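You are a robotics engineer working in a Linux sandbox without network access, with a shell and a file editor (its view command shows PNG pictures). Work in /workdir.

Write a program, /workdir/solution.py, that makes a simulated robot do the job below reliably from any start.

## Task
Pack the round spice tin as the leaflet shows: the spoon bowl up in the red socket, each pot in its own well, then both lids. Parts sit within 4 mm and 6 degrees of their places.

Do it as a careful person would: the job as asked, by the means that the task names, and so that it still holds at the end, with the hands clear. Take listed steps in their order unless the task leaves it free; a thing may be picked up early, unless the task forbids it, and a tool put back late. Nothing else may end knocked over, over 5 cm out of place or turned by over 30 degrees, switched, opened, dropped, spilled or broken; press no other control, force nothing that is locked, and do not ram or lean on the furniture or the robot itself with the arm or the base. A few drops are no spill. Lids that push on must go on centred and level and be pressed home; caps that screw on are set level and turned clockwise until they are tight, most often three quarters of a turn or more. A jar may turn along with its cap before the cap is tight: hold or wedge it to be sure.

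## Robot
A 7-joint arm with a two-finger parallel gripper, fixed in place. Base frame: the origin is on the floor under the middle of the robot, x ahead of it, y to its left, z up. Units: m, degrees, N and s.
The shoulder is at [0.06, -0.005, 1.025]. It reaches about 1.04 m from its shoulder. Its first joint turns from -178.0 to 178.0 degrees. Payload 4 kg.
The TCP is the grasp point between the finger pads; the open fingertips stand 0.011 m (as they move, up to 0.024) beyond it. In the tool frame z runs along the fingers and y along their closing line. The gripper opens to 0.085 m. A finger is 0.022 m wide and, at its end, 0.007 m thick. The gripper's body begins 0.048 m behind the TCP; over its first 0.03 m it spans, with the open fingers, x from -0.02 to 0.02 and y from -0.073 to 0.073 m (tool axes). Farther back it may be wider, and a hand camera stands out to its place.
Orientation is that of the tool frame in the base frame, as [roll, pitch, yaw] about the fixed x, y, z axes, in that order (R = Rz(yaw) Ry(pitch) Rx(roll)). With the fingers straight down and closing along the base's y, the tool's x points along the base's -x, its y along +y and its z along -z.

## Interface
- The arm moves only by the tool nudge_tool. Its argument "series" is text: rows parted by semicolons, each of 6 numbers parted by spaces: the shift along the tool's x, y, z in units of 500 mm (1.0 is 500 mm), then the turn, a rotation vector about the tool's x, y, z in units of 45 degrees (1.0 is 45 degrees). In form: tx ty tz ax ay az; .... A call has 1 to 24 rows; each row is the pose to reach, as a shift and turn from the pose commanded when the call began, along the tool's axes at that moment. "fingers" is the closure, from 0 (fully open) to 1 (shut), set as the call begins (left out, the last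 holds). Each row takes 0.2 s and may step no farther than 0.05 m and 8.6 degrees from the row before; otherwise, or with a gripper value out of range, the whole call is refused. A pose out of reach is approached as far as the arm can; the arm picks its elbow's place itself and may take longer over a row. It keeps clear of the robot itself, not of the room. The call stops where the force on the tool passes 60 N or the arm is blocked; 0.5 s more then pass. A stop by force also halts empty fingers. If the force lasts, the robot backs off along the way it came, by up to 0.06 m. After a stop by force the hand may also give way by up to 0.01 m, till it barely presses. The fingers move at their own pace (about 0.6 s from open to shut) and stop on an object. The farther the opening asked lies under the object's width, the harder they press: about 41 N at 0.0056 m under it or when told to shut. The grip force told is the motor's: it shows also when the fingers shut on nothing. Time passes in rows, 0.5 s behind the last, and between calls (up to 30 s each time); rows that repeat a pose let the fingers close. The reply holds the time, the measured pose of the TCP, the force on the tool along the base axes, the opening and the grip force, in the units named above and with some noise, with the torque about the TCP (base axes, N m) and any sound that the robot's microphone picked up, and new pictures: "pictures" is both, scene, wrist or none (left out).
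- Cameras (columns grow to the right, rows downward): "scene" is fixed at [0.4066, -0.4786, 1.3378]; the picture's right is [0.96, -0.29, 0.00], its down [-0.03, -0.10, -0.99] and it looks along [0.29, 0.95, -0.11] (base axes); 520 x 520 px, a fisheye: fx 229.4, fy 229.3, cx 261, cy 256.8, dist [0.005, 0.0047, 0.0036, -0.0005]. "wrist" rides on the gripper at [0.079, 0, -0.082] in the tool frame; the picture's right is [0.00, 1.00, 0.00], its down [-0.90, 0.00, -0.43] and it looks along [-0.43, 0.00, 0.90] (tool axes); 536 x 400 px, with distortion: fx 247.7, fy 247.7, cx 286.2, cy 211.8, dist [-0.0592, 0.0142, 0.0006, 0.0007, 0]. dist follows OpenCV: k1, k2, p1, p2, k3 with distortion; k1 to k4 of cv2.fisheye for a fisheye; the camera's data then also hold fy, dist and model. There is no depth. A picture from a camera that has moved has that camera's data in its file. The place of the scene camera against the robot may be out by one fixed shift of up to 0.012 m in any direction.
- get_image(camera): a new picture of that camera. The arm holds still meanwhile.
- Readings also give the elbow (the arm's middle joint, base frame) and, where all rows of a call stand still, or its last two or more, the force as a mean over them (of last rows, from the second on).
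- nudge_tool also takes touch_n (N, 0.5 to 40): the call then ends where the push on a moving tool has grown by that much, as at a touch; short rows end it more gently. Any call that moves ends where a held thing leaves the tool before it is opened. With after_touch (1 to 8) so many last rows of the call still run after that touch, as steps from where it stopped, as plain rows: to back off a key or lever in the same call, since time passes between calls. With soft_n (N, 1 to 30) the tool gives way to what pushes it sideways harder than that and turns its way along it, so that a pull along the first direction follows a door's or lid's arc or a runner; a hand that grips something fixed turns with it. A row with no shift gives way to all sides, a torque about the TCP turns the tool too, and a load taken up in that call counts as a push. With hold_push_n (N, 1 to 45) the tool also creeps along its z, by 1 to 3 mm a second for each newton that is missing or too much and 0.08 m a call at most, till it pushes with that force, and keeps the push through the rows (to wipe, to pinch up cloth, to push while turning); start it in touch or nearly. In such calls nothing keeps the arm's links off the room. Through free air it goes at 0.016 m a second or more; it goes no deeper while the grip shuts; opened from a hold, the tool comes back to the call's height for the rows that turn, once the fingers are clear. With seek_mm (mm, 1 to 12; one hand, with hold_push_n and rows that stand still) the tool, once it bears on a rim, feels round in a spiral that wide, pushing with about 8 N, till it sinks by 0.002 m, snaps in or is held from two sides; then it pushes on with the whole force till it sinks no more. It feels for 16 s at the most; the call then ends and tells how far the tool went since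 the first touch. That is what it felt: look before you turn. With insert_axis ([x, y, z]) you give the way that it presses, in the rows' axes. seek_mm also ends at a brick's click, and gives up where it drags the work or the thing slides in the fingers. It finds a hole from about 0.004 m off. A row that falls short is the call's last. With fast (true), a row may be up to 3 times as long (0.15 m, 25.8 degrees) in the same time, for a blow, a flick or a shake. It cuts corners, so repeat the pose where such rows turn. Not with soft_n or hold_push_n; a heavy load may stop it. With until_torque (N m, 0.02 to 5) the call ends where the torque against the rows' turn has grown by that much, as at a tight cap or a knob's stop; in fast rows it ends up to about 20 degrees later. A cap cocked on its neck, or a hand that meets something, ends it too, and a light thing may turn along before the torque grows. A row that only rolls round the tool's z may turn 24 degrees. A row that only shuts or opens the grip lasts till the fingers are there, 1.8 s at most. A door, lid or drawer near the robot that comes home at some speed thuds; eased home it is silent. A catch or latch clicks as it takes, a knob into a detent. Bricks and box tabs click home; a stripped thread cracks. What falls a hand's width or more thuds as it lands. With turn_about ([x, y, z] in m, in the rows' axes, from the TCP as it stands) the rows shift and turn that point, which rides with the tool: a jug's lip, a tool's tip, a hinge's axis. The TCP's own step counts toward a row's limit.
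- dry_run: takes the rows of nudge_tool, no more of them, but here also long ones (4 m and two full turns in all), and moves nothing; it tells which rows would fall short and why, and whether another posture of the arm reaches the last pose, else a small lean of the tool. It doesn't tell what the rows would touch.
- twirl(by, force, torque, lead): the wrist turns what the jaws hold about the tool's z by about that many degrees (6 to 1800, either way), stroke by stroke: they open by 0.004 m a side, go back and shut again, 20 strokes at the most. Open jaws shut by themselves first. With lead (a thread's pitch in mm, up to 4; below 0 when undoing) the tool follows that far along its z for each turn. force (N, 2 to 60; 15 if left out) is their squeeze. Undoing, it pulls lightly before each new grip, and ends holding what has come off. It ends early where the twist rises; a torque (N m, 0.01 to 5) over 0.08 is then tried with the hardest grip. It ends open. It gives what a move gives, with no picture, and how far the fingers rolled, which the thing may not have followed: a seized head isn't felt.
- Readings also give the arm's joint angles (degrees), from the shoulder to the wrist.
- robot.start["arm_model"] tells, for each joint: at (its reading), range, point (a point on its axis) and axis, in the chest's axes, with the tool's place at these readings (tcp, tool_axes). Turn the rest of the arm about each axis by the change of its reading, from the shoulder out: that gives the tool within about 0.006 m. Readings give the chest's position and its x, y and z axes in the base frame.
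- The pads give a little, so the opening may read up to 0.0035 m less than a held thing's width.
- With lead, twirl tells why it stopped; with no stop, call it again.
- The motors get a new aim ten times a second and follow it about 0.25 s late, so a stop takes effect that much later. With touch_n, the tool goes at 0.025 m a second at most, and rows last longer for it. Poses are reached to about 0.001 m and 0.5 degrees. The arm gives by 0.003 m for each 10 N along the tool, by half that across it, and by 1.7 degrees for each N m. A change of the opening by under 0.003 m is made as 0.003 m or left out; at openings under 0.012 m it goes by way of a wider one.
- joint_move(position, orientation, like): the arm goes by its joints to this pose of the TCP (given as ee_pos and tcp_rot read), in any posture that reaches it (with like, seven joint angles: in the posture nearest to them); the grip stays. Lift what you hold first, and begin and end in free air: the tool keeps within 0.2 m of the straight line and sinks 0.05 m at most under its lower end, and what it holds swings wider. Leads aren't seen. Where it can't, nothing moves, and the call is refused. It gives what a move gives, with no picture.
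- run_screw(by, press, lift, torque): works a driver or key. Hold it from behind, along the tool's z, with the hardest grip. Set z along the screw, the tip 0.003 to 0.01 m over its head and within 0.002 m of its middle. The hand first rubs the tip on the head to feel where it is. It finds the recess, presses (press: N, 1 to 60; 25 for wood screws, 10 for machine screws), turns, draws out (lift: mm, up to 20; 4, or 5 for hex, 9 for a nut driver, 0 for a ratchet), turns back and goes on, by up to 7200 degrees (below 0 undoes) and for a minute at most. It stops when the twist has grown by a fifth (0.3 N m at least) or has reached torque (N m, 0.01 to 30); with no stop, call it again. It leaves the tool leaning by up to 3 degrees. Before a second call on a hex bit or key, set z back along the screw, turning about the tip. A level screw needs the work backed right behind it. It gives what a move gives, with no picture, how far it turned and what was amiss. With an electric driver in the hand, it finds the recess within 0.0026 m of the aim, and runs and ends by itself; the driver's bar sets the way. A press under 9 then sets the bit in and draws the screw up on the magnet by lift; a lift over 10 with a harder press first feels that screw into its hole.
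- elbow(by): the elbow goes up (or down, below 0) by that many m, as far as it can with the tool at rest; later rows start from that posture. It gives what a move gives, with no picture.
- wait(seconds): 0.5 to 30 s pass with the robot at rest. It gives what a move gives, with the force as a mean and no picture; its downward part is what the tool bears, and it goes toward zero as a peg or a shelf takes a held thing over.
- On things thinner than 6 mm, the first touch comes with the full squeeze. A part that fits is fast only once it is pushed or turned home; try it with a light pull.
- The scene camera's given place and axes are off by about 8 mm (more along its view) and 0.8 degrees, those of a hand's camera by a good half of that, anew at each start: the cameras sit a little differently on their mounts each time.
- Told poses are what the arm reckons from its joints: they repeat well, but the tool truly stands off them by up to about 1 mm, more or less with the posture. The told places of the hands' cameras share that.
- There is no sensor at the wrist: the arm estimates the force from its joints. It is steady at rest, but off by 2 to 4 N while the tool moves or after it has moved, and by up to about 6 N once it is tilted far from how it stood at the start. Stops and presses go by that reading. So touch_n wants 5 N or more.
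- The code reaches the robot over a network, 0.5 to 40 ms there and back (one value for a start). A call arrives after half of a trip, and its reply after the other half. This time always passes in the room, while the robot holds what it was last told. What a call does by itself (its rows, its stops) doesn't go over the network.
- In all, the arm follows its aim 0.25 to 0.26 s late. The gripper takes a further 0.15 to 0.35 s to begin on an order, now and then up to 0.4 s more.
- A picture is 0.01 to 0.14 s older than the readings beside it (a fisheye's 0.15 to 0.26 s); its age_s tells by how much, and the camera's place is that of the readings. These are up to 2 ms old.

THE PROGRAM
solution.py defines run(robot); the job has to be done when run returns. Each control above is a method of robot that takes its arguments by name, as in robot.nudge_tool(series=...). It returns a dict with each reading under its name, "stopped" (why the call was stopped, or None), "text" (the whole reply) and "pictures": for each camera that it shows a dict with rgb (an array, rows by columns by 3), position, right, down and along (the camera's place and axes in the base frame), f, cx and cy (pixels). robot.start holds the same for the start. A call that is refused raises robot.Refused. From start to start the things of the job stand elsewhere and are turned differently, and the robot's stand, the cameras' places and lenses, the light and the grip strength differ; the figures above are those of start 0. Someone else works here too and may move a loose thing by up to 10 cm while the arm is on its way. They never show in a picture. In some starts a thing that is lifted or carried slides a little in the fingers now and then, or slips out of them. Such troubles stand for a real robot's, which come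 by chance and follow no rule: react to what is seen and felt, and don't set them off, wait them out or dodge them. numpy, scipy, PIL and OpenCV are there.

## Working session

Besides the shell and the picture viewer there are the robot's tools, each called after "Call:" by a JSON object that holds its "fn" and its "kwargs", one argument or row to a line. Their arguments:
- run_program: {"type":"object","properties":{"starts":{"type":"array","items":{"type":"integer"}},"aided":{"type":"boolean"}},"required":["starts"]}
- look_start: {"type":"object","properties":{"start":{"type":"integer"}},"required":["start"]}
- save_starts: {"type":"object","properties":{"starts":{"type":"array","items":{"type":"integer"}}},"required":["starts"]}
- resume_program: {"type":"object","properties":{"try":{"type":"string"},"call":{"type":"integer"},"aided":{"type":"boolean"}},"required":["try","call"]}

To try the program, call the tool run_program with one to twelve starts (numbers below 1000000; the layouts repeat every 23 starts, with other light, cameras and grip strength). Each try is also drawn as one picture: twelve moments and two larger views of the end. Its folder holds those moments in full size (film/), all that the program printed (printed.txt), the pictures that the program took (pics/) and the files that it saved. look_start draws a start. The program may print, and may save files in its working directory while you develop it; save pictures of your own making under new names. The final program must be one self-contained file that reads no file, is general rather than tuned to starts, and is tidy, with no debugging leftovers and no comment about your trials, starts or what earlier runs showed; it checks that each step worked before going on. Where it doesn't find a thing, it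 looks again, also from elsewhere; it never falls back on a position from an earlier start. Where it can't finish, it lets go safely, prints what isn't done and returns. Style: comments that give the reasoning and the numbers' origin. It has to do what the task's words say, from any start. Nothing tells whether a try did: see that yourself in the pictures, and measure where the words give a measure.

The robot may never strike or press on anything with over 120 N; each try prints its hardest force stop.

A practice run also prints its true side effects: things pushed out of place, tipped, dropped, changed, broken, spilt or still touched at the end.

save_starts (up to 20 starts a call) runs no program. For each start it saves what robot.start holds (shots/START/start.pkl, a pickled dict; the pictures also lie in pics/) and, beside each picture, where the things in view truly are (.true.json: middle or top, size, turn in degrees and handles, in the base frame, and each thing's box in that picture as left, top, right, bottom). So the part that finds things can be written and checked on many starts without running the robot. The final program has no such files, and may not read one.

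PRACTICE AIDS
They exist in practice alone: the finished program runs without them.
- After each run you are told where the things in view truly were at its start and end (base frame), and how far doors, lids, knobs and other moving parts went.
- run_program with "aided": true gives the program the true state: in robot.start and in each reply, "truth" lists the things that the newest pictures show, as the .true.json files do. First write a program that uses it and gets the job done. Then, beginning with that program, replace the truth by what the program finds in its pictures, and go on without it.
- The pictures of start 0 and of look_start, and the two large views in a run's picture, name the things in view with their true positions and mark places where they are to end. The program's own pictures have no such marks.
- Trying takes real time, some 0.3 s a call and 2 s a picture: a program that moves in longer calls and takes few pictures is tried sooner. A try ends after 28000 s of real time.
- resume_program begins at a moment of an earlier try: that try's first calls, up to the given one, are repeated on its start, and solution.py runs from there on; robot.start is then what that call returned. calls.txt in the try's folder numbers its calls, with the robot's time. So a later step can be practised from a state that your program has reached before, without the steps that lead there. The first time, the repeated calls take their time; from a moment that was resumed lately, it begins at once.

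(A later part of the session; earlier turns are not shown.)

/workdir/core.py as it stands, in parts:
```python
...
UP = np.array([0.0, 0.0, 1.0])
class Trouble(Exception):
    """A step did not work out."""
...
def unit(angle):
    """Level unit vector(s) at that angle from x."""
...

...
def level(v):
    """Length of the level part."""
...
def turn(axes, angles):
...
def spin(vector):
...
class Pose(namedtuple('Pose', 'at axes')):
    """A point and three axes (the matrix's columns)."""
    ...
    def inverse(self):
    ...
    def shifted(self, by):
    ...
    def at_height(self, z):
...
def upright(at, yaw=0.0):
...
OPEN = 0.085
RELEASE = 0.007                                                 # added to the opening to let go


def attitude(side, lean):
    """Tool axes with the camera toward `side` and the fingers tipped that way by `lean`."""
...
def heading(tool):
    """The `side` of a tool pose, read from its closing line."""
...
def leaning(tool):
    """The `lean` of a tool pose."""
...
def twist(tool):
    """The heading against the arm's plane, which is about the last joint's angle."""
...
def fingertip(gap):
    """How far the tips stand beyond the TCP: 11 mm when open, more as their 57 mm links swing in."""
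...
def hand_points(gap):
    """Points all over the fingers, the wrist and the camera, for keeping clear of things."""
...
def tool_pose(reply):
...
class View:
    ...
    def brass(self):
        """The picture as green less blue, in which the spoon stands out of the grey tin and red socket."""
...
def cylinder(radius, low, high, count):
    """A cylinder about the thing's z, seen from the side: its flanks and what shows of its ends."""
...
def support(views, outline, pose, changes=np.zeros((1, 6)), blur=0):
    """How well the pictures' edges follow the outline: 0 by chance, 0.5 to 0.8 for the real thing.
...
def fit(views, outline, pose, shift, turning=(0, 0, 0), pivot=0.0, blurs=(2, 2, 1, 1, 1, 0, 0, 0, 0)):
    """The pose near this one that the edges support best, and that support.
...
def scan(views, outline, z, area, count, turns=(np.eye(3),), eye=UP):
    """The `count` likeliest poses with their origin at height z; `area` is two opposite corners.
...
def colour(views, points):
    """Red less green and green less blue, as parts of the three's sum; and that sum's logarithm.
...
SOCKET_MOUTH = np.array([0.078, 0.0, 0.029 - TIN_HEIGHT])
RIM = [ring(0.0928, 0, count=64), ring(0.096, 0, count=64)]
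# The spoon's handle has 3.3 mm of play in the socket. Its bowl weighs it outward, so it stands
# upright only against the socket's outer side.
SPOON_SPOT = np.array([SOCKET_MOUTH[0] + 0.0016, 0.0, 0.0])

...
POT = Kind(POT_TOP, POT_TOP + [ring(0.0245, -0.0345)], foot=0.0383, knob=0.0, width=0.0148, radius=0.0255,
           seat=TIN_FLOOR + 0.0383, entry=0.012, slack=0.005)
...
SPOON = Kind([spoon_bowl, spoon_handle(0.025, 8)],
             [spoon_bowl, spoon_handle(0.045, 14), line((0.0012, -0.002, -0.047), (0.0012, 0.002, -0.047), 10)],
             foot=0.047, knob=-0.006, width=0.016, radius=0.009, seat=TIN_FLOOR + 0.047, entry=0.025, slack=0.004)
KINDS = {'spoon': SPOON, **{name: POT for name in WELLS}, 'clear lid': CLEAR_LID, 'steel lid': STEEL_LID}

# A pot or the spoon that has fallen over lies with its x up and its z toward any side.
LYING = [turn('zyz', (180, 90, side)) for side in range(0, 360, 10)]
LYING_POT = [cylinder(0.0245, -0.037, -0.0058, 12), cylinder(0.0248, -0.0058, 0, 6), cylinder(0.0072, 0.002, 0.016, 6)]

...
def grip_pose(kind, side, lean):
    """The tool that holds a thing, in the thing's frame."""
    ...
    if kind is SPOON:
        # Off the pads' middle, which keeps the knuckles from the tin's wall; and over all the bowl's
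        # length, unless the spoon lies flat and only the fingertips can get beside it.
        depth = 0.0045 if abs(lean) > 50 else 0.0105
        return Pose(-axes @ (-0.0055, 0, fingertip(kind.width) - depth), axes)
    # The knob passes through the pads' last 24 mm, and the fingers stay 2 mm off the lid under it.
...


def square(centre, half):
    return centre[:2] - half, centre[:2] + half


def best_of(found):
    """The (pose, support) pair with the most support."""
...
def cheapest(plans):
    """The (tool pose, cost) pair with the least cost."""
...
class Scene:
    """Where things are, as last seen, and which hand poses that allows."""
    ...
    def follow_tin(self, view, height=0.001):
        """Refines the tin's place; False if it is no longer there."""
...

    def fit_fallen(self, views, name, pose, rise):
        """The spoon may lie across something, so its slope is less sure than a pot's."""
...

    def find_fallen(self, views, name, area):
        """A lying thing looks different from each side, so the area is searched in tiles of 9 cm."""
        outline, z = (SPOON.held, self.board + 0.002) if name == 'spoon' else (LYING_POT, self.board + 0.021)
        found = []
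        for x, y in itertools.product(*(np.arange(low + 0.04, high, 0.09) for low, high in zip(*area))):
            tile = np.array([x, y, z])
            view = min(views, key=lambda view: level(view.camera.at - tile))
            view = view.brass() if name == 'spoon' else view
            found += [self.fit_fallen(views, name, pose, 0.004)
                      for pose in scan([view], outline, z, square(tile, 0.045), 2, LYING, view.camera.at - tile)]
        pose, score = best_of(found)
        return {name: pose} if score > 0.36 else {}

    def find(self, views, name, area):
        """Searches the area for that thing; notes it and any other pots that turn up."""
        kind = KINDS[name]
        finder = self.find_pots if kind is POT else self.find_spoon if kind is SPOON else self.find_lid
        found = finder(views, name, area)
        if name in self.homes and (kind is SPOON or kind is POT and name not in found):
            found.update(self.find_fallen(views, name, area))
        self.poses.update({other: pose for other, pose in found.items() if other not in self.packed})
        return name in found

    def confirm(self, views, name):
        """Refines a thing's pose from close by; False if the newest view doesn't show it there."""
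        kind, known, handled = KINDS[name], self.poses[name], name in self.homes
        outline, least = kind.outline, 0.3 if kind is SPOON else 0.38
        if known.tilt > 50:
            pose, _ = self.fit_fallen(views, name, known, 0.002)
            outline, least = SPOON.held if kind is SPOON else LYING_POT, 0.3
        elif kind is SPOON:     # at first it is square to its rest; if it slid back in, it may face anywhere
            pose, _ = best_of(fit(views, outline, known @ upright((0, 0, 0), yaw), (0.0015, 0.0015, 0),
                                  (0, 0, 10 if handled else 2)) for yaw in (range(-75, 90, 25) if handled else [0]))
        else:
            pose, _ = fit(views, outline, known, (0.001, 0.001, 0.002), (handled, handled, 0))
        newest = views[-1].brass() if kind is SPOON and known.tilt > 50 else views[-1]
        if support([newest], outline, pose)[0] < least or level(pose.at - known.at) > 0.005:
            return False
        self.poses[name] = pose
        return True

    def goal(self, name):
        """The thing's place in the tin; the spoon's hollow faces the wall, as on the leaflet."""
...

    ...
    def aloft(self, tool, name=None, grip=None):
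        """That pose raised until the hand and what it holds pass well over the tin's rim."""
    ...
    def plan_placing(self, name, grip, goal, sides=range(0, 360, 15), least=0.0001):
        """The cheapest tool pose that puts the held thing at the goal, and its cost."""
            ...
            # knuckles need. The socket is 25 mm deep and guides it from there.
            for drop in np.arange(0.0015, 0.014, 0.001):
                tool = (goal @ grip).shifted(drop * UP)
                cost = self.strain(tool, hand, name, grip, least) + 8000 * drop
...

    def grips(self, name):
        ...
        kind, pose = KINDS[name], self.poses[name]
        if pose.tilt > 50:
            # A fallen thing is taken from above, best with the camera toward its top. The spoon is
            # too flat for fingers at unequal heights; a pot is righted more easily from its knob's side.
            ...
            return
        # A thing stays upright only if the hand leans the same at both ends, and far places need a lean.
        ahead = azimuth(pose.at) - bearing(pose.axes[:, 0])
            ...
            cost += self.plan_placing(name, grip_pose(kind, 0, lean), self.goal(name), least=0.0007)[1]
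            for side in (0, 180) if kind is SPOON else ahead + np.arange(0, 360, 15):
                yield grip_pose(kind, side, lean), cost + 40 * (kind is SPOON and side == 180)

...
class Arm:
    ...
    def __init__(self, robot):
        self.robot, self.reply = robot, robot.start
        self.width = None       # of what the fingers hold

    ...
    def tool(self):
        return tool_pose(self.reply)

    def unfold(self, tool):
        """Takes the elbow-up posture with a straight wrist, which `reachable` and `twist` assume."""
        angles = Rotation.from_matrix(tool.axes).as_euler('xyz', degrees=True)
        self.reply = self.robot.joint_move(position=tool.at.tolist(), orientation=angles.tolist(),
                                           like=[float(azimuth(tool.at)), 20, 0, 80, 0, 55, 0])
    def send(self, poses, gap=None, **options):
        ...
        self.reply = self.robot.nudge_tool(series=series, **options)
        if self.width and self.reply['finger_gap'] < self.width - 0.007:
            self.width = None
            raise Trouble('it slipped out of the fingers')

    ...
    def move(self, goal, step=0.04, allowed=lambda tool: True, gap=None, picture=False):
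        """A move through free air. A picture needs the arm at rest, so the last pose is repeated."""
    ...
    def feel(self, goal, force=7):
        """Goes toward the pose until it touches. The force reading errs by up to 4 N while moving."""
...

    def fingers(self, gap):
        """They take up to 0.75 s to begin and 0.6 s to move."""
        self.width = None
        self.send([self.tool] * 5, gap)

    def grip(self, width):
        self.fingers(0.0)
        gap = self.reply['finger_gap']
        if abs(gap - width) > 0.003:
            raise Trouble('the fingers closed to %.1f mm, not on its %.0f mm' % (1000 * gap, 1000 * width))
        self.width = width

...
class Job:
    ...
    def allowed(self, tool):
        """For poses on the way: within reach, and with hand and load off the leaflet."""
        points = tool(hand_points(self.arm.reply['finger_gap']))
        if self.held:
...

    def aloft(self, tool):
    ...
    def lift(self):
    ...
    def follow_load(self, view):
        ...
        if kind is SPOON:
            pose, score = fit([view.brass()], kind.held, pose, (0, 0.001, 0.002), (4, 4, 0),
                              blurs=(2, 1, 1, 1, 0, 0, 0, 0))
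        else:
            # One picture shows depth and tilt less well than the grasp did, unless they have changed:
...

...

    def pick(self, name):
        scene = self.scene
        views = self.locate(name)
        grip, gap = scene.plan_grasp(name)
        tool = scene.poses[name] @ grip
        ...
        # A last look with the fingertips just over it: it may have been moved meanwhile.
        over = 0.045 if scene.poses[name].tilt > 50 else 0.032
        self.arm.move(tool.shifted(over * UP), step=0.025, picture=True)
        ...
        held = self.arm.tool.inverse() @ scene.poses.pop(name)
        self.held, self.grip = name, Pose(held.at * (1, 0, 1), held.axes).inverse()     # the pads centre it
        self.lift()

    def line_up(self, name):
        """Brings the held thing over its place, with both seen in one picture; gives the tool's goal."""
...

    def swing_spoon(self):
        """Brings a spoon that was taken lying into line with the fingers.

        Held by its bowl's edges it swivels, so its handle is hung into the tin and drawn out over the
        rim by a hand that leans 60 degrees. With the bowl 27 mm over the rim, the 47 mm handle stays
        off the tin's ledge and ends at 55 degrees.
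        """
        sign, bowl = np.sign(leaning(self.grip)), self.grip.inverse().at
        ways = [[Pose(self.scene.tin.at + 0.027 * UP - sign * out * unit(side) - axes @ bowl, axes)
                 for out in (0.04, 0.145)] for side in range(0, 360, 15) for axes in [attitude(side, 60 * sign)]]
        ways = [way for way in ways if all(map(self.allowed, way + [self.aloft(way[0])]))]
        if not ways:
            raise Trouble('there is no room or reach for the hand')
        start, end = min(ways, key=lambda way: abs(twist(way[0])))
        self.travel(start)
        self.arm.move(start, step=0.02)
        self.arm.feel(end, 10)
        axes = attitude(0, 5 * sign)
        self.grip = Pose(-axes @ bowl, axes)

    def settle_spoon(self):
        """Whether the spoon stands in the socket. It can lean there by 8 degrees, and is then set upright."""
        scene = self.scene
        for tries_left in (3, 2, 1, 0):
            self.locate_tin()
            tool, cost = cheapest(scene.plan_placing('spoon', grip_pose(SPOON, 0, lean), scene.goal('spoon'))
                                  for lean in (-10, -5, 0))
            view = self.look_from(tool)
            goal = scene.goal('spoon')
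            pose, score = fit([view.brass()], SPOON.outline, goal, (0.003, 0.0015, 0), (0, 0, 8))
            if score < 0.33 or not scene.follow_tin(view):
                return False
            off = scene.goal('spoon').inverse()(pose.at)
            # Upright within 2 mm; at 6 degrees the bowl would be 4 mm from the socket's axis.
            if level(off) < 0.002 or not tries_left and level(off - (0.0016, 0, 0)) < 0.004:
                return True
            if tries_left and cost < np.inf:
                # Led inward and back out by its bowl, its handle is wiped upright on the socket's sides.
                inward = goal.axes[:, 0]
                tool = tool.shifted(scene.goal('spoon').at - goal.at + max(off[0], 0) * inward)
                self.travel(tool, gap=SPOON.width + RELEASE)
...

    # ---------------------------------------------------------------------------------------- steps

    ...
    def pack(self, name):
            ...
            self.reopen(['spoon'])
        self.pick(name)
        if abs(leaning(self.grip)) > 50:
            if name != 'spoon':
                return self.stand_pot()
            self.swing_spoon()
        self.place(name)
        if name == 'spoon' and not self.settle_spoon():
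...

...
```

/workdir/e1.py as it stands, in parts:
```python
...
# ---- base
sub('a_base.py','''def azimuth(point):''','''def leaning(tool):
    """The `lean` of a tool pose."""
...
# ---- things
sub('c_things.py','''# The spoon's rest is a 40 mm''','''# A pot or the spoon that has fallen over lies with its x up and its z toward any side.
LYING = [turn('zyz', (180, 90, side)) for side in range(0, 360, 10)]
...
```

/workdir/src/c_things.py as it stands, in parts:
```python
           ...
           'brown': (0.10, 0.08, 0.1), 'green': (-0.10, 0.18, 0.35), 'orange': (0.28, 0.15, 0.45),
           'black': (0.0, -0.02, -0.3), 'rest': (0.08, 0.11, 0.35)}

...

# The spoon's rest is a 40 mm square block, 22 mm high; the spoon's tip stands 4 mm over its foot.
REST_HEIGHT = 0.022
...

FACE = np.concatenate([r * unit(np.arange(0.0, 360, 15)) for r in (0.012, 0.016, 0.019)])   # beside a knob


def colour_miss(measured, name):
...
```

```bash
cd /workdir && python - <<'EOF'
from ed import *
# --- arm: one threshold for "nothing between the fingers"
sub('a_base.py',"RELEASE = 0.007                                                 # added to the opening to let go\n",
"RELEASE = 0.007                                                 # added to the opening to let go\nEMPTY = 0.002                                                   # the thinnest part, the spoon's bowl, reads 2.9 mm\n")
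sub('e_arm.py',"self.width = None       # of what the fingers hold","self.holding = False")
sub('e_arm.py',"""        if self.width and self.reply['finger_gap'] < self.width - 0.007:
            self.width = None
""","""        if self.holding and self.gap < EMPTY:
            self.holding = False
""")
sub('e_arm.py',"""        return tool_pose(self.reply)
""","""        return tool_pose(self.reply)

    @property
    def gap(self):
        return self.reply['finger_gap']
""")
between('e_arm.py','    def fingers(self, gap):',None,'''    def fingers(self, gap):
        """They take up to 0.75 s to begin and 0.6 s to move."""
        self.holding = False
        self.send([self.tool] * 5, gap)

    def grip(self, width):
        self.fingers(0.0)
        if not EMPTY < self.gap < width + 0.003:
            raise Trouble('the fingers closed to %.1f mm, not on its %.0f mm' % (1000 * self.gap, 1000 * width))
        self.holding = True
''')
# --- things
sub('c_things.py',"""        depth = 0.0045 if abs(lean) > 50 else 0.0105
        return Pose(-axes @ (-0.0055, 0, fingertip(kind.width) - depth), axes)""",
"""        depth = 0.0045 if abs(lean) > FALLEN else 0.009
        return Pose(-axes @ (-0.0065, 0, fingertip(kind.width) - depth), axes)""")
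sub('c_things.py',"""        # Off the pads' middle, which keeps the knuckles from the tin's wall; and over all the bowl's
        # length, unless the spoon lies flat and only the fingertips can get beside it.""",
"""        # Off the pads' middle, which keeps the knuckles from the tin's wall; and over most of the
        # bowl's length, unless the spoon has fallen and only the fingertips can get beside it.""")
sub('c_things.py',"""# A pot or the spoon that has fallen over lies with its x up and its z toward any side.
""","""# A pot or the spoon that has fallen over lies with its x up and its z toward any side.
FALLEN = 25     # a thing that stands leans by half of that at most
""")
sub('c_things.py',"def square(centre, half):",'''def by_faces(grip):
    """Whether the spoon has turned in the fingers, from its bowl's edges onto its faces."""
    return abs(grip.axes[0, 1]) > 0.7


def square(centre, half):''')
# --- scene
between('d_scene.py','    def fit_fallen(','    def find(self','''    def find_fallen(self, views, name, area):
        """A lying thing looks different from each side, so the area is searched in tiles of 9 cm."""
        if name == 'spoon':
            views, outline, height, steepest = [view.brass() for view in views], SPOON.held, 0.002, 60
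        else:
            outline, height, steepest = LYING_POT, POT.radius, 20
        found = []
        for x, y in itertools.product(*(np.arange(low + 0.04, high, 0.09) for low, high in zip(*area))):
            tile = np.array([x, y, self.board + height])
            view = min(views, key=lambda view: level(view.camera.at - tile))
            for pose in scan([view], outline, tile[2], square(tile, 0.045), 2, LYING, view.camera.at - tile):
                # It may lie across something. The other views tell how high and at what slope.
                sight = pose.inverse()(view.camera.at)
                changes = np.array([(*sight * rise / sight[0], 0, slope, 0) for rise in np.arange(-0.012, 0.045, 0.003)
                                    for slope in range(-steepest, steepest + 1, 10)])
                best = changes[np.argmax(support(views, outline, pose, changes, 1))]
                found.append(fit(views, outline, pose @ Pose(best[:3], spin(best[3:])), 0.002, (4, 5, 0), -0.02))
        pose, score = best_of(found)
        return {name: pose} if score > 0.4 else {}

''')
between('d_scene.py','    def confirm(','    def goal(','''    def confirm(self, views, name):
        """Refines a thing's pose from close by; False if the newest view doesn't show it there."""
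        kind, known, handled = KINDS[name], self.poses[name], name in self.homes
        outline = kind.outline
        if known.tilt > FALLEN:
            views, outline = ([view.brass() for view in views], kind.held) if kind is SPOON else (views, LYING_POT)
            pose, _ = fit(views, outline, known, 0.0015, (3, 4, 0), -0.02)
        elif kind is SPOON:     # at first it is square to its rest; if it slid back in, it may face anywhere
            pose, _ = best_of(fit(views, outline, known @ upright((0, 0, 0), yaw), (0.0015, 0.0015, 0),
                                  (0, 0, 10 * handled)) for yaw in (range(-75, 90, 25) if handled else [0]))
        else:
            pose, _ = fit(views, outline, known, (0.001, 0.001, 0.002), (handled, handled, 0))
        if support(views[-1:], outline, pose)[0] < 0.35 or level(pose.at - known.at) > 0.005:
            return False
        self.poses[name] = pose
        return True

''')
sub('d_scene.py',"""            for drop in np.arange(0.0015, 0.014, 0.001):
                tool = (goal @ grip).shifted(drop * UP)""","""            for drop in np.arange(0.0015, 0.014, 0.001):
                tool = goal @ upright(drop * UP, -90 * by_faces(grip)) @ grip       # the hand fits one way only""")
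between('d_scene.py',"        if pose.tilt > 50:\n            # A fallen","        # A thing stays upright only",'''        if pose.tilt > FALLEN:
            # A fallen thing is taken from above, best with the camera toward its top. The spoon is
            # too flat for fingers at unequal heights; a pot is righted more easily from its knob's side.
            slants, rolls = ((0, -10, 10, -20), [0]) if kind is SPOON else ((-30, -15, 0, 15), (0, -15, 15, -30, 30))
            for slant, roll in itertools.product(slants, rolls):
                cost, lean = abs(slant - slants[0]) / 3 + abs(roll), max(pose.tilt + slant, FALLEN + 1)
                yield grip_pose(kind, 180 + roll, lean), cost
                if slant <= 0:
                    yield grip_pose(kind, roll, -lean), cost + 15
            return
''')
sub('d_scene.py',"""            for side in (0, 180) if kind is SPOON else ahead + np.arange(0, 360, 15):
                yield grip_pose(kind, side, lean), cost + 40 * (kind is SPOON and side == 180)""",
"""            for side in [0] if kind is SPOON else ahead + np.arange(0, 360, 15):
                yield grip_pose(kind, side, lean), cost""")
# --- job
sub('f_job.py',"hand_points(self.arm.reply['finger_gap'])","hand_points(self.arm.gap)")
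sub('f_job.py',"""            pose, score = fit([view.brass()], kind.held, pose, (0, 0.001, 0.002), (4, 4, 0),
                              blurs=(2, 1, 1, 1, 0, 0, 0, 0))
""","""            if self.arm.gap < kind.width / 2 and not by_faces(self.grip):
                pose = pose @ upright((0, 0, 0), -90)
            across = 0.001 * np.abs(view.tool.axes[:, 1] @ pose.axes)
            pose, score = fit([view.brass()], kind.held, pose, across + 0.002 * UP, (4, 4, 0),
                              blurs=(2, 1, 1, 1, 0, 0, 0, 0))
""")
sub('f_job.py',"over = 0.045 if scene.poses[name].tilt > 50 else 0.032","over = 0.045 if scene.poses[name].tilt > FALLEN else 0.032")
between('f_job.py','    def swing_spoon(self):','    # ---------------------------------------------------------------------------------------- steps','''    def swing_spoon(self):
        """Brings a spoon that was taken lying into line with the fingers.

        Held by its bowl's edges it swivels, so its tip is hooked 10 mm deep behind the tin's wall while
        the hand turns about the bowl. With less than the whole handle as a lever the tin would slide.
        """
        scene, lean, bowl = self.scene, leaning(self.grip), self.grip.inverse().at
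        self.locate_tin()

        def hand(side, lean, back, off_wall):
            """With the spoon's tip swung back by that angle, and that far from the wall."""
            axes, tip = attitude(side, lean), scene.tin.at + (off_wall - 0.0928) * sign * unit(side) - 0.01 * UP
            slope = np.sin(np.radians(back)) * sign * unit(side) + np.cos(np.radians(back)) * UP
            return Pose(tip + SPOON.foot * slope - axes @ bowl, axes)

        sign, back = np.sign(lean), max(abs(lean) - 60, 15)
        ways = [[hand(side, lean - sign * back, back, 0.008)]
                + [hand(side, sign * still, 15, 0.002) for still in np.linspace(abs(lean) - back, -15, 6)]
                for side in range(0, 360, 15)]
        ways = [way for way in ways if all(map(self.allowed, way + [self.aloft(way[0])]))]
        if not ways:
            raise Trouble('there is no room or reach for the hand')
        way = min(ways, key=lambda way: abs(twist(way[0])))
        self.travel(way[0])
        for tool in way:
            self.arm.move(tool, step=0.01)
        self.grip = Pose(-attitude(0, 0) @ bowl, attitude(0, 0))
        if not self.follow_load(self.look_from(self.arm.tool.shifted(0.03 * sign * unit(heading(way[0]))))):
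            raise Trouble('it did not swing round in the fingers')

    def settle_spoon(self):
        """Whether the spoon stands in the socket. It can lean there by 9 degrees, and is then set upright."""
        scene = self.scene
        for tries_left in (3, 2, 1, 0):
            self.locate_tin()
            tool, cost = cheapest(scene.plan_placing('spoon', grip_pose(SPOON, 0, lean), scene.goal('spoon'))
                                  for lean in (-10, -5, 0))
            grip = scene.goal('spoon').inverse() @ tool
            view = self.look_from(tool)
            if not scene.follow_tin(view):
                continue
            goal = scene.goal('spoon')
            inward, centred = goal.axes[:, 0], goal.shifted(SPOON_PLAY * goal.axes[:, 0])
            pose, score = best_of(fit([view.brass()], SPOON.outline, centred @ upright((0, 0, 0), yaw),
                                      (0.0012, 0.0012, 0), (4, 4, 10), -0.022) for yaw in (0, 45, 90, -45))
            if score < 0.33:
                return False
            # The socket's mouth lets the bowl stand 2 mm off; each degree of lean adds 0.4 mm.
            if level(pose.at - centred.at) < 0.0037:
                return True
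            if tries_left and cost < np.inf:
                # Led inward and back out by its bowl, its handle is wiped upright on the socket's sides.
                off = (pose.at - goal.at) @ inward
                tool = (goal @ grip).shifted(max(off, 0) * inward)
                self.travel(tool, gap=SPOON.width + RELEASE)
                self.arm.move(tool.shifted(0.02 * UP), step=0.025)
                self.arm.feel(tool, 10)
                self.arm.grip(SPOON.width)
                for bowl in (2 * SPOON_PLAY, 0):
                    self.arm.move(tool.shifted((bowl - off) * inward + 0.0015 * UP), step=0.002)
                self.arm.fingers(SPOON.width + RELEASE)
        raise Trouble('it leans in the socket')

    def recover(self):
        """Leaves the hand empty and high."""
        if self.held and self.arm.gap > EMPTY:
            return self.put_down()
        if self.held:       # it fell, so the search begins under the hand
            self.scene.poses[self.held] = upright(self.arm.tool.at).at_height(self.scene.homes[self.held].at[2])
        self.held = self.grip = None
        if self.arm.reply['finger_force'] > 1:
            self.arm.fingers(max(self.arm.gap, SPOON.width) + RELEASE)
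        self.arm.holding = False
        self.lift()

''')
sub('c_things.py',"""# The spoon's handle has 3.3 mm of play in the socket. Its bowl weighs it outward, so it stands
# upright only against the socket's outer side.
SPOON_SPOT = np.array([SOCKET_MOUTH[0] + 0.0016, 0.0, 0.0])""","""# The spoon's handle has this play each way in the socket. Its bowl weighs it outward, so it stands
# upright only against the socket's outer side.
SPOON_PLAY = 0.0014
SPOON_SPOT = np.array([SOCKET_MOUTH[0] + SPOON_PLAY, 0.0, 0.0])""")
sub('f_job.py',"""        if abs(leaning(self.grip)) > 50:
            if name != 'spoon':
                return self.stand_pot()
            self.swing_spoon()
""","""        if fallen:
            if name != 'spoon':
                return self.stand_pot()
            self.swing_spoon()
""")
sub('f_job.py',"""        self.pick(name)
        if fallen""","""        fallen = self.pick(name).tilt > FALLEN
        if fallen""")
sub('f_job.py',"""    def pick(self, name):
        scene = self.scene
""","""    def pick(self, name):
        \"\"\"Finds a thing and lifts it; gives the pose in which it was found.\"\"\"
        scene = self.scene
""")
sub('f_job.py',"""     # the pads centre it
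        self.lift()
""","""     # the pads centre it
        self.lift()
        return pose
""")
EOF
./mk.sh x_spoon.py; python t7.py | awk '{print $2,$3,$4}' | sort | uniq -c
cat > t20.py <<'EOF'
import sys,time
from rl import *
import core
# offline: the fallen finder on logged pairs of looks
for name,R in runs(*sys.argv[2:]):
    thing=sys.argv[1]; done=set()
    for i,n in enumerate(R.pics):
        if not R.where(n).endswith('pick>locate>move') or not R.where(R.pics[i-1]).endswith('locate>look_down>move'): continue
        t=R.truth(n)[TN[thing]]; key=tuple(t['centre'])
        if key in done: continue
        done.add(key); V=[R.view(R.pics[i-1]),R.view(n)]; sc=Scene(); sc.tin=R.tpose(n,'tin'); S=[]
        f0=core.fit
        def f(*a,**k): r=f0(*a,**k); S.append(r); return r
        core.fit=f; t0=time.time(); sc.find_fallen(V,thing,square(V[0].camera.at,0.13)); core.fit=f0
        mid=lambda p:p((0,0,t['size'][2]/2-KINDS[thing].foot))
        S.sort(key=lambda p:-p[1]); print(name,n,t['centre'],'t',t['tilt'],'|',*['%.2f %s t%.0f;'%(s,np.round((mid(p)-t['centre'])*1000),p.tilt) for p,s in S[:3]],'%.0fs'%(time.time()-t0))
EOF
python t20.py spoon 016
```

```text
1282 core.py
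     21 L-5 drop 4.5
      2 L0 drop 8.5
016_start13 43 [0.605, 0.067, 0.828] t 36 | 0.43 [150. -22. -42.] t100; 0.29 [-108. -131.  -33.] t79; 0.28 [-114.  -71.  -34.] t98; 2s
016_start17 53 [0.665, -0.165, 0.791] t 88 | 0.68 [-1.  0.  2.] t90; 0.68 [-1.  0.  2.] t90; 0.42 [139.  11.  -6.] t95; 2s
016_start17 109 [0.65, -0.128, 0.814] t 79 | 0.41 [ 0. -0. -4.] t87; 0.37 [152. -27. -24.] t97; 0.31 [133. 123. -29.] t93; 2s
016_start17 121 [0.648, -0.129, 0.814] t 77 | 0.42 [ 0. -1. -5.] t85; 0.38 [154. -26. -23.] t102; 0.28 [38.  7. -8.] t92; 2s
016_start17 132 [0.643, -0.129, 0.814] t 79 | 0.45 [ 0. -1. -1.] t85; 0.38 [159. -26. -24.] t100; 0.29 [130.  12. -28.] t89; 2s
016_start17 143 [0.631, -0.127, 0.806] t 58 | 0.57 [ 1. -1. -2.] t61; 0.38 [172. -27. -16.] t103; 0.29 [-97. -88. -12.] t95; 2s
016_start2 39 [0.607, 0.191, 0.822] t 2 | 0.33 [127. -43. -34.] t82; 0.30 [101. -17. -35.] t88; 0.30 [115. -42. -34.] t91; 2s
016_start9 33 [0.493, 0.174, 0.822] t 9 | 0.32 [-49. 144. -31.] t97; 0.30 [-40. 114. -33.] t91; 0.28 [ -49. -155.  -29.] t91; 2s
016_start9 102 [0.583, 0.021, 0.805] t 119 | 0.64 [ 1.  2. -3.] t117; 0.40 [177. -20. -22.] t100; 0.34 [11.  2. -2.] t78; 2sTraceback (most recent call last):
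  File "<stdin>", line 30, in <module>
  File "/workdir/ed.py", line 2, in sub
    p='/workdir/src/'+p; s=open(p).read(); assert a in s,(p,a); open(p,'w').write(s.replace(a,b))
                                                  ^^^^^^
AssertionError: ('/workdir/src/c_things.py', '        depth = 0.0045 if abs(lean) > 50 else 0.0105\n        return Pose(-axes @ (-0.0055, 0, fingertip(kind.width) - depth), axes)')
```

```bash
cd /workdir && cat > ed.py <<'EOF'
import glob
def _f(p,a):
    c=[f for f in sorted(glob.glob('/workdir/src/*.py')) if a in open(f).read()]
    if '/workdir/src/'+p in c: return '/workdir/src/'+p
    assert len(c)==1,(p,a,c); return c[0]
def sub(p,a,b):
    p=_f(p,a); s=open(p).read(); open(p,'w').write(s.replace(a,b))
def between(p,a,b,new):
    p=_f(p,a); s=open(p).read(); i=s.index(a); j=s.index(b,i) if b else len(s); open(p,'w').write(s[:i]+new+s[j:])
EOF
python - <<'EOF'
from ed import *
sub('c_things.py',"""        depth = 0.0045 if abs(lean) > 50 else 0.0105
        return Pose(-axes @ (-0.0055, 0, fingertip(kind.width) - depth), axes)""",
"""        depth = 0.0045 if abs(lean) > FALLEN else 0.009
        return Pose(-axes @ (-0.0065, 0, fingertip(kind.width) - depth), axes)""")
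sub('c_things.py',"""        # Off the pads' middle, which keeps the knuckles from the tin's wall; and over all the bowl's
        # length, unless the spoon lies flat and only the fingertips can get beside it.""",
"""        # Off the pads' middle, which keeps the knuckles from the tin's wall; and over most of the
        # bowl's length, unless the spoon has fallen and only the fingertips can get beside it.""")
sub('c_things.py',"""# A pot or the spoon that has fallen over lies with its x up and its z toward any side.
""","""# A pot or the spoon that has fallen over lies with its x up and its z toward any side.
FALLEN = 25     # a thing that stands leans by half of that at most
""")
sub('c_things.py',"def square(centre, half):",'''def by_faces(grip):
    """Whether the spoon has turned in the fingers, from its bowl's edges onto its faces."""
    return abs(grip.axes[0, 1]) > 0.7


def square(centre, half):''')
# --- scene
between('d_scene.py','    def fit_fallen(','    def find(self','''    def find_fallen(self, views, name, area):
        """A lying thing looks different from each side, so the area is searched in tiles of 9 cm."""
        if name == 'spoon':
            views, outline, height, steepest = [view.brass() for view in views], SPOON.held, 0.002, 60
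        else:
            outline, height, steepest = LYING_POT, POT.radius, 20
        found = []
        for x, y in itertools.product(*(np.arange(low + 0.04, high, 0.09) for low, high in zip(*area))):
            tile = np.array([x, y, self.board + height])
            view = min(views, key=lambda view: level(view.camera.at - tile))
            for pose in scan([view], outline, tile[2], square(tile, 0.045), 2, LYING, view.camera.at - tile):
                # It may lie across something. The other views tell how high and at what slope.
                sight = pose.inverse()(view.camera.at)
                changes = np.array([(*sight * rise / sight[0], 0, slope, 0) for rise in np.arange(-0.012, 0.045, 0.003)
                                    for slope in range(-steepest, steepest + 1, 10)])
                best = changes[np.argmax(support(views, outline, pose, changes, 1))]
                found.append(fit(views, outline, pose @ Pose(best[:3], spin(best[3:])), 0.002, (4, 5, 0), -0.02))
        pose, score = best_of(found)
        return {name: pose} if score > 0.4 else {}

''')
between('d_scene.py','    def confirm(','    def goal(','''    def confirm(self, views, name):
        """Refines a thing's pose from close by; False if the newest view doesn't show it there."""
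        kind, known, handled = KINDS[name], self.poses[name], name in self.homes
        outline = kind.outline
        if known.tilt > FALLEN:
            views, outline = ([view.brass() for view in views], kind.held) if kind is SPOON else (views, LYING_POT)
            pose, _ = fit(views, outline, known, 0.0015, (3, 4, 0), -0.02)
        elif kind is SPOON:     # at first it is square to its rest; if it slid back in, it may face anywhere
            pose, _ = best_of(fit(views, outline, known @ upright((0, 0, 0), yaw), (0.0015, 0.0015, 0),
                                  (0, 0, 10 * handled)) for yaw in (range(-75, 90, 25) if handled else [0]))
        else:
            pose, _ = fit(views, outline, known, (0.001, 0.001, 0.002), (handled, handled, 0))
        if support(views[-1:], outline, pose)[0] < 0.35 or level(pose.at - known.at) > 0.005:
            return False
        self.poses[name] = pose
        return True

''')
sub('d_scene.py',"""            for drop in np.arange(0.0015, 0.014, 0.001):
                tool = (goal @ grip).shifted(drop * UP)""","""            for drop in np.arange(0.0015, 0.014, 0.001):
                tool = goal @ upright(drop * UP, -90 * by_faces(grip)) @ grip       # the hand fits one way only""")
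between('d_scene.py',"        if pose.tilt > 50:\n            # A fallen","        # A thing stays upright only",'''        if pose.tilt > FALLEN:
            # A fallen thing is taken from above, best with the camera toward its top. The spoon is
            # too flat for fingers at unequal heights; a pot is righted more easily from its knob's side.
            slants, rolls = ((0, -10, 10, -20), [0]) if kind is SPOON else ((-30, -15, 0, 15), (0, -15, 15, -30, 30))
            for slant, roll in itertools.product(slants, rolls):
                cost, lean = abs(slant - slants[0]) / 3 + abs(roll), max(pose.tilt + slant, FALLEN + 1)
                yield grip_pose(kind, 180 + roll, lean), cost
                if slant <= 0:
                    yield grip_pose(kind, roll, -lean), cost + 15
            return
''')
sub('d_scene.py',"""            for side in (0, 180) if kind is SPOON else ahead + np.arange(0, 360, 15):
                yield grip_pose(kind, side, lean), cost + 40 * (kind is SPOON and side == 180)""",
"""            for side in [0] if kind is SPOON else ahead + np.arange(0, 360, 15):
                yield grip_pose(kind, side, lean), cost""")
# --- job
sub('f_job.py',"hand_points(self.arm.reply['finger_gap'])","hand_points(self.arm.gap)")
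sub('f_job.py',"""            pose, score = fit([view.brass()], kind.held, pose, (0, 0.001, 0.002), (4, 4, 0),
                              blurs=(2, 1, 1, 1, 0, 0, 0, 0))
""","""            if self.arm.gap < kind.width / 2 and not by_faces(self.grip):
                pose = pose @ upright((0, 0, 0), -90)
            across = 0.001 * np.abs(view.tool.axes[:, 1] @ pose.axes)
            pose, score = fit([view.brass()], kind.held, pose, across + 0.002 * UP, (4, 4, 0),
                              blurs=(2, 1, 1, 1, 0, 0, 0, 0))
""")
sub('f_job.py',"over = 0.045 if scene.poses[name].tilt > 50 else 0.032","over = 0.045 if scene.poses[name].tilt > FALLEN else 0.032")
between('f_job.py','    def swing_spoon(self):','    # ---------------------------------------------------------------------------------------- steps','''    def swing_spoon(self):
        """Brings a spoon that was taken lying into line with the fingers.

        Held by its bowl's edges it swivels, so its tip is hooked 10 mm deep behind the tin's wall while
        the hand turns about the bowl. With less than the whole handle as a lever the tin would slide.
        """
        scene, lean, bowl = self.scene, leaning(self.grip), self.grip.inverse().at
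        self.locate_tin()

        def hand(side, lean, back, off_wall):
            """With the spoon's tip swung back by that angle, and that far from the wall."""
            axes, tip = attitude(side, lean), scene.tin.at + (off_wall - 0.0928) * sign * unit(side) - 0.01 * UP
            slope = np.sin(np.radians(back)) * sign * unit(side) + np.cos(np.radians(back)) * UP
            return Pose(tip + SPOON.foot * slope - axes @ bowl, axes)

        sign, back = np.sign(lean), max(abs(lean) - 60, 15)
        ways = [[hand(side, lean - sign * back, back, 0.008)]
                + [hand(side, sign * still, 15, 0.002) for still in np.linspace(abs(lean) - back, -15, 6)]
                for side in range(0, 360, 15)]
        ways = [way for way in ways if all(map(self.allowed, way + [self.aloft(way[0])]))]
        if not ways:
            raise Trouble('there is no room or reach for the hand')
        way = min(ways, key=lambda way: abs(twist(way[0])))
        self.travel(way[0])
        for tool in way:
            self.arm.move(tool, step=0.01)
        self.grip = Pose(-attitude(0, 0) @ bowl, attitude(0, 0))
        if not self.follow_load(self.look_from(self.arm.tool.shifted(0.03 * sign * unit(heading(way[0]))))):
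            raise Trouble('it did not swing round in the fingers')

    def settle_spoon(self):
        """Whether the spoon stands in the socket. It can lean there by 9 degrees, and is then set upright."""
        scene = self.scene
        for tries_left in (3, 2, 1, 0):
            self.locate_tin()
            tool, cost = cheapest(scene.plan_placing('spoon', grip_pose(SPOON, 0, lean), scene.goal('spoon'))
                                  for lean in (-10, -5, 0))
            grip = scene.goal('spoon').inverse() @ tool
            view = self.look_from(tool)
            if not scene.follow_tin(view):
                continue
            goal = scene.goal('spoon')
            inward, centred = goal.axes[:, 0], goal.shifted(SPOON_PLAY * goal.axes[:, 0])
            pose, score = best_of(fit([view.brass()], SPOON.outline, centred @ upright((0, 0, 0), yaw),
                                      (0.0012, 0.0012, 0), (4, 4, 10), -0.022) for yaw in (0, 45, 90, -45))
            if score < 0.33:
                return False
            # The socket's mouth lets the bowl stand 2 mm off; each degree of lean adds 0.4 mm.
            if level(pose.at - centred.at) < 0.0037:
                return True
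            if tries_left and cost < np.inf:
                # Led inward and back out by its bowl, its handle is wiped upright on the socket's sides.
                off = (pose.at - goal.at) @ inward
                tool = (goal @ grip).shifted(max(off, 0) * inward)
                self.travel(tool, gap=SPOON.width + RELEASE)
                self.arm.move(tool.shifted(0.02 * UP), step=0.025)
                self.arm.feel(tool, 10)
                self.arm.grip(SPOON.width)
                for bowl in (2 * SPOON_PLAY, 0):
                    self.arm.move(tool.shifted((bowl - off) * inward + 0.0015 * UP), step=0.002)
                self.arm.fingers(SPOON.width + RELEASE)
        raise Trouble('it leans in the socket')

    def recover(self):
        """Leaves the hand empty and high."""
        if self.held and self.arm.gap > EMPTY:
            return self.put_down()
        if self.held:       # it fell, so the search begins under the hand
            self.scene.poses[self.held] = upright(self.arm.tool.at).at_height(self.scene.homes[self.held].at[2])
        self.held = self.grip = None
        if self.arm.reply['finger_force'] > 1:
            self.arm.fingers(max(self.arm.gap, SPOON.width) + RELEASE)
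        self.arm.holding = False
        self.lift()

''')
sub('c_things.py',"""# The spoon's handle has 3.3 mm of play in the socket. Its bowl weighs it outward, so it stands
# upright only against the socket's outer side.
SPOON_SPOT = np.array([SOCKET_MOUTH[0] + 0.0016, 0.0, 0.0])""","""# The spoon's handle has this play each way in the socket. Its bowl weighs it outward, so it stands
# upright only against the socket's outer side.
SPOON_PLAY = 0.0014
SPOON_SPOT = np.array([SOCKET_MOUTH[0] + SPOON_PLAY, 0.0, 0.0])""")
sub('f_job.py',"""        if abs(leaning(self.grip)) > 50:
            if name != 'spoon':
                return self.stand_pot()
            self.swing_spoon()
""","""        if fallen:
            if name != 'spoon':
                return self.stand_pot()
            self.swing_spoon()
""")
sub('f_job.py',"""        self.pick(name)
        if fallen""","""        fallen = self.pick(name).tilt > FALLEN
        if fallen""")
sub('f_job.py',"""    def pick(self, name):
        scene = self.scene
""","""    def pick(self, name):
        \"\"\"Finds a thing and lifts it; gives the pose in which it was found.\"\"\"
        scene = self.scene
""")
sub('f_job.py',"""     # the pads centre it
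        self.lift()
""","""     # the pads centre it
        self.lift()
        return pose
""")
EOF
./mk.sh x_spoon.py; python t7.py | awk '{print $2,$3,$4}' | sort | uniq -c; python t20.py spoon 016
```

```text
1308 core.py
     16 L-10 drop 1.5
      7 L0 drop 4.5
016_start13 43 [0.605, 0.067, 0.828] t 36 | 0.42 [152. -22. -44.] t105; 0.28 [-109. -132.  -36.] t85; 0.27 [-114.  -69.  -23.] t81; 2s
016_start17 53 [0.665, -0.165, 0.791] t 88 | 0.68 [-1. -0.  1.] t95; 0.66 [-1. -0.  2.] t100; 0.42 [140.  10.  -6.] t105; 2s
016_start17 109 [0.65, -0.128, 0.814] t 79 | 0.41 [-1. -1.  4.] t72; 0.39 [152. -27. -22.] t111; 0.29 [ 12. -17.   7.] t61; 2s
016_start17 121 [0.648, -0.129, 0.814] t 77 | 0.44 [-0. -1.  1.] t72; 0.38 [157. -26. -28.] t100; 0.27 [ 38.   7. -10.] t97; 2s
016_start17 132 [0.643, -0.129, 0.814] t 79 | 0.43 [-0. -1.  0.] t77; 0.39 [161. -26. -25.] t110; 0.29 [131.  12. -29.] t89; 2s
016_start17 143 [0.631, -0.127, 0.806] t 58 | 0.58 [ 0. -1. -2.] t57; 0.40 [169. -28.  -9.] t121; 0.28 [-98. -89. -18.] t110; 2s
016_start2 39 [0.607, 0.191, 0.822] t 2 | 0.33 [127. -43. -34.] t80; 0.31 [46. 88. 17.] t151; 0.30 [101. -17. -35.] t88; 2s
016_start9 33 [0.493, 0.174, 0.822] t 9 | 0.31 [-48. 143. -29.] t128; 0.29 [-40. 116. -40.] t100; 0.27 [ 124. -137.  -20.] t83; 2s
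016_start9 102 [0.583, 0.021, 0.805] t 119 | 0.52 [  2.   3. -10.] t110; 0.40 [179. -20. -24.] t101; 0.34 [11.  2. -2.] t77; 2s
```

```bash
cd /workdir && cat > t21.py <<'EOF'
from rl import *
import core
ims=[]
for name,n in (('016_start13',43),('016_start17',53),('016_start17',109),('016_start9',102)):
    R=Run(name); i=R.pics.index(n); V=[R.view(R.pics[i-1]),R.view(n)]; sc=Scene(); sc.tin=R.tpose(n,'tin'); S=[]; t=R.truth(n)[TN['spoon']]
    f0=core.fit
    def f(*a,**k): r=f0(*a,**k); S.append(r); return r
    core.fit=f; sc.find_fallen(V,'spoon',square(V[0].camera.at,0.13)); core.fit=f0; S.sort(key=lambda p:-p[1])
    pts=np.array([(-0.0015,y,z) for y in np.linspace(-.004,.004,5) for z in np.linspace(-.006,.006,7)])
    for p,s in S[:4]: print(name,n,'%.2f'%s,np.round((p((0,0,-0.018))-t['centre'])*1000),colour(V,p(pts)),'bowl',[round(support([v.brass()],SPOON.held[:1],p)[0],2) for v in V],'handle',[round(support([v.brass()],SPOON.held[1:],p)[0],2) for v in V],'rgb',[round(support([v],SPOON.held,p)[0],2) for v in V])
    for v in V: ims.append(draw(v,[(SPOON.held[1:2],p) for p,s in S[:1]],1)[:330,100:480])
save(ims,'v/a.png',4)
EOF
python t21.py
```

```text
016_start13 43 0.42 [152. -22. -44.] [ 0.  -0.   0.4] bowl [np.float64(0.3), np.float64(0.39)] handle [np.float64(0.62), np.float64(0.39)] rgb [np.float64(0.36), np.float64(0.34)]
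016_start13 43 0.28 [-109. -132.  -36.] [-0.01 -0.03  1.53] bowl [np.float64(0.1), np.float64(0.05)] handle [np.float64(-0.02), np.float64(0.56)] rgb [np.float64(0.03), np.float64(0.38)]
016_start13 43 0.27 [-114.  -69.  -23.] [-0.08 -0.09  0.17] bowl [np.float64(0.08), np.float64(0.12)] handle [np.float64(0.36), np.float64(0.41)] rgb [np.float64(0.23), np.float64(0.29)]
016_start13 43 0.27 [  6. -18. -12.] [-0.06 -0.04 -0.18] bowl [np.float64(0.14), np.float64(-0.02)] handle [np.float64(0.38), np.float64(0.43)] rgb [np.float64(0.26), np.float64(0.25)]
016_start17 53 0.68 [-1. -0.  1.] [ 0.11  0.27 -0.04] bowl [np.float64(0.67), np.float64(0.64)] handle [np.float64(0.69), np.float64(0.68)] rgb [np.float64(0.59), np.float64(0.55)]
016_start17 53 0.66 [-1. -0.  2.] [ 0.1   0.27 -0.05] bowl [np.float64(0.69), np.float64(0.64)] handle [np.float64(0.66), np.float64(0.66)] rgb [np.float64(0.57), np.float64(0.53)]
016_start17 53 0.42 [140.  10.  -6.] [0.02 0.01 0.39] bowl [np.float64(0.4), np.float64(0.42)] handle [np.float64(0.51), np.float64(0.36)] rgb [np.float64(0.34), np.float64(0.35)]
016_start17 53 0.37 [-50. 163.  -0.] [-0.02 -0.02 -0.11] bowl [np.float64(0.24), np.float64(0.35)] handle [np.float64(0.43), np.float64(0.42)] rgb [np.float64(0.36), np.float64(0.39)]
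016_start17 109 0.41 [-1. -1.  4.] [ 0.13  0.23 -0.27] bowl [np.float64(0.13), np.float64(0.11)] handle [np.float64(0.61), np.float64(0.61)] rgb [np.float64(0.41), np.float64(0.31)]
016_start17 109 0.39 [152. -27. -22.] [0.01 0.02 0.44] bowl [np.float64(0.38), np.float64(0.42)] handle [np.float64(0.3), np.float64(0.38)] rgb [np.float64(0.27), np.float64(0.36)]
016_start17 109 0.29 [ 12. -17.   7.] [-0.05 -0.07  0.22] bowl [np.float64(-0.03), np.float64(0.12)] handle [np.float64(0.45), np.float64(0.46)] rgb [np.float64(0.25), np.float64(0.31)]
016_start17 109 0.28 [132. 119. -23.] [0.1  0.16 0.17] bowl [np.float64(0.12), np.float64(0.28)] handle [np.float64(0.34), np.float64(0.33)] rgb [np.float64(0.12), np.float64(0.27)]
016_start9 102 0.52 [  2.   3. -10.] [ 0.09  0.28 -0.16] bowl [np.float64(0.56), np.float64(0.62)] handle [np.float64(0.31), np.float64(0.64)] rgb [np.float64(0.32), np.float64(0.43)]
016_start9 102 0.40 [179. -20. -24.] [0.02 0.01 0.22] bowl [np.float64(0.24), np.float64(0.39)] handle [np.float64(0.6), np.float64(0.36)] rgb [np.float64(0.31), np.float64(0.26)]
016_start9 102 0.34 [11.  2. -2.] [ 0.09  0.2  -0.22] bowl [np.float64(0.2), np.float64(0.15)] handle [np.float64(0.45), np.float64(0.46)] rgb [np.float64(0.29), np.float64(0.36)]
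016_start9 102 0.29 [ 190. -134.  -27.] [ 0.12  0.25 -0.45] bowl [np.float64(0.16), np.float64(0.1)] handle [np.float64(0.46), np.float64(0.37)] rgb [np.float64(0.3), np.float64(0.25)]
```

View /workdir/v/a.png

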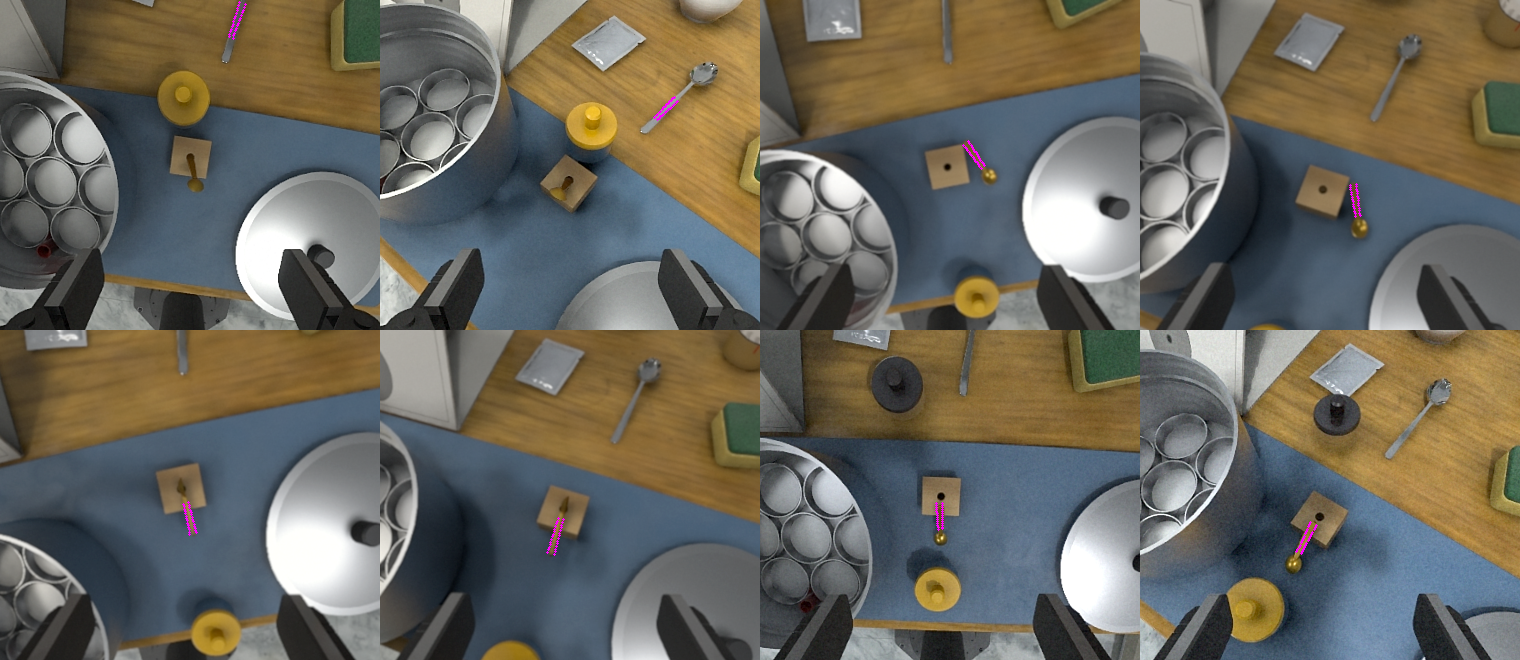

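```bash
cd /workdir && python - <<'EOF'
from ed import *
between('c_things.py',"# A pot or the spoon that has fallen over","# The spoon's rest is",'''# A pot or the spoon that has fallen over lies with its x up. The likely heights of its origin over
# the board, each with its tilt: the spoon may lie flat, lean on its rest, or stick in the rest's hole.
FALLEN = 25     # a thing that stands leans by half of that at most
POT_FALLS = [(0.021, 90)]
SPOON_FALLS = [(0.0, 90), (0.002, 120), (0.025, 65), (0.05, 35)]
LYING_POT = [cylinder(0.0245, -0.037, -0.0058, 12), cylinder(0.0248, -0.0058, 0, 6), cylinder(0.0072, 0.002, 0.016, 6)]

''')
sub('c_things.py',"'rest': (0.08, 0.11, 0.35)}","'rest': (0.08, 0.11, 0.35), 'spoon': (0.10, 0.27, -0.1)}")
sub('c_things.py',"# beside a knob\n","# beside a knob\nBOWL = np.array([(-0.0015, y, z) for y in np.linspace(-0.004, 0.004, 5) for z in np.linspace(-0.006, 0.006, 7)])\n")
between('d_scene.py','    def find_fallen(','    def find(self','''    def find_fallen(self, views, name, area):
        """A lying thing looks different from each side, so the area is searched in tiles of 9 cm."""
        outline, falls = (SPOON.held, SPOON_FALLS) if name == 'spoon' else (LYING_POT, POT_FALLS)
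        tiles = (np.arange(low + 0.04, high, 0.09) for low, high in zip(*area))
        found = []
        for x, y, (height, tilt) in itertools.product(*tiles, falls):
            tile = np.array([x, y, self.board + height])
            view = min(views, key=lambda view: level(view.camera.at - tile))
            turns = [turn('zyz', (180, tilt, side)) for side in range(0, 360, 10)]
            for pose in scan([view], outline, tile[2], square(tile, 0.045), 2, turns, view.camera.at - tile):
                if name == 'spoon' and colour_miss(colour([view], pose(BOWL)), name) > 3:
                    continue
                # The other views tell how high it lies along the line of sight, and at what slope.
                sight = pose.inverse()(view.camera.at) / (view.camera.at - tile)[2]
                changes = np.array([(*sight * rise, 0, slope, 0) for rise in np.arange(-0.015, 0.016, 0.003)
                                    for slope in range(-15, 16, 5)])
                best = changes[np.argmax(support(views, outline, pose, changes, 1))]
                found.append(fit(views, outline, pose @ Pose(best[:3], spin(best[3:])), 0.0015, (4, 4, 0), -0.02))
        pose, score = best_of(found)
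        return {name: pose} if score > 0.36 else {}

''')
sub('d_scene.py',"""            views, outline = ([view.brass() for view in views], kind.held) if kind is SPOON else (views, LYING_POT)
""","""            outline = kind.held if kind is SPOON else LYING_POT
""")
EOF
./mk.sh x_spoon.py; python t20.py spoon 016
```

```text
1312 core.py
016_start13 43 [0.605, 0.067, 0.828] t 36 | 0.52 [-0. -1.  0.] t38; 0.39 [ -6.  -3. -33.] t123; 0.37 [ 150. -120.  -23.] t29; 5s
016_start17 53 [0.665, -0.165, 0.791] t 88 | 0.57 [-1.  0.  1.] t96; 0.56 [-1.  1.  4.] t81; 0.56 [-1.  1.  2.] t80; 5s
016_start17 109 [0.65, -0.128, 0.814] t 79 | 0.37 [-2. -1.  4.] t68; 0.34 [ 82. 113.  27.] t35; 0.33 [ -3.   0. -12.] t116; 5s
016_start17 121 [0.648, -0.129, 0.814] t 77 | 0.38 [-3. -1.  5.] t63; 0.36 [ 80. 114.  25.] t35; 0.34 [ -3.  -1. -12.] t79; 5s
016_start17 132 [0.643, -0.129, 0.814] t 79 | 0.40 [-2. -1.  4.] t66; 0.35 [ 83. 113.  26.] t35; 0.34 [ -3.  -1. -13.] t116; 5s
016_start17 143 [0.631, -0.127, 0.806] t 58 | 0.52 [ 0. -1. -4.] t59; 0.45 [-3. -2. 11.] t44; 0.43 [ -0.  -1. -25.] t119; 5s
016_start2 39 [0.607, 0.191, 0.822] t 2 | 0.30 [126. -42. -32.] t85; 0.30 [122. -41. -19.] t72; 0.29 [105. -15. -31.] t70; 5s
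016_start9 33 [0.493, 0.174, 0.822] t 9 | 0.26 [-49.  90. -39.] t111; 0.24 [ -39. -127.  -40.] t104; 0.23 [ -37. -125.  -27.] t82; 5s
016_start9 102 [0.583, 0.021, 0.805] t 119 | 0.49 [ 0.  2. -4.] t118; 0.33 [  4.   6. -24.] t83; 0.33 [11.  2. -2.] t75; 5s
```

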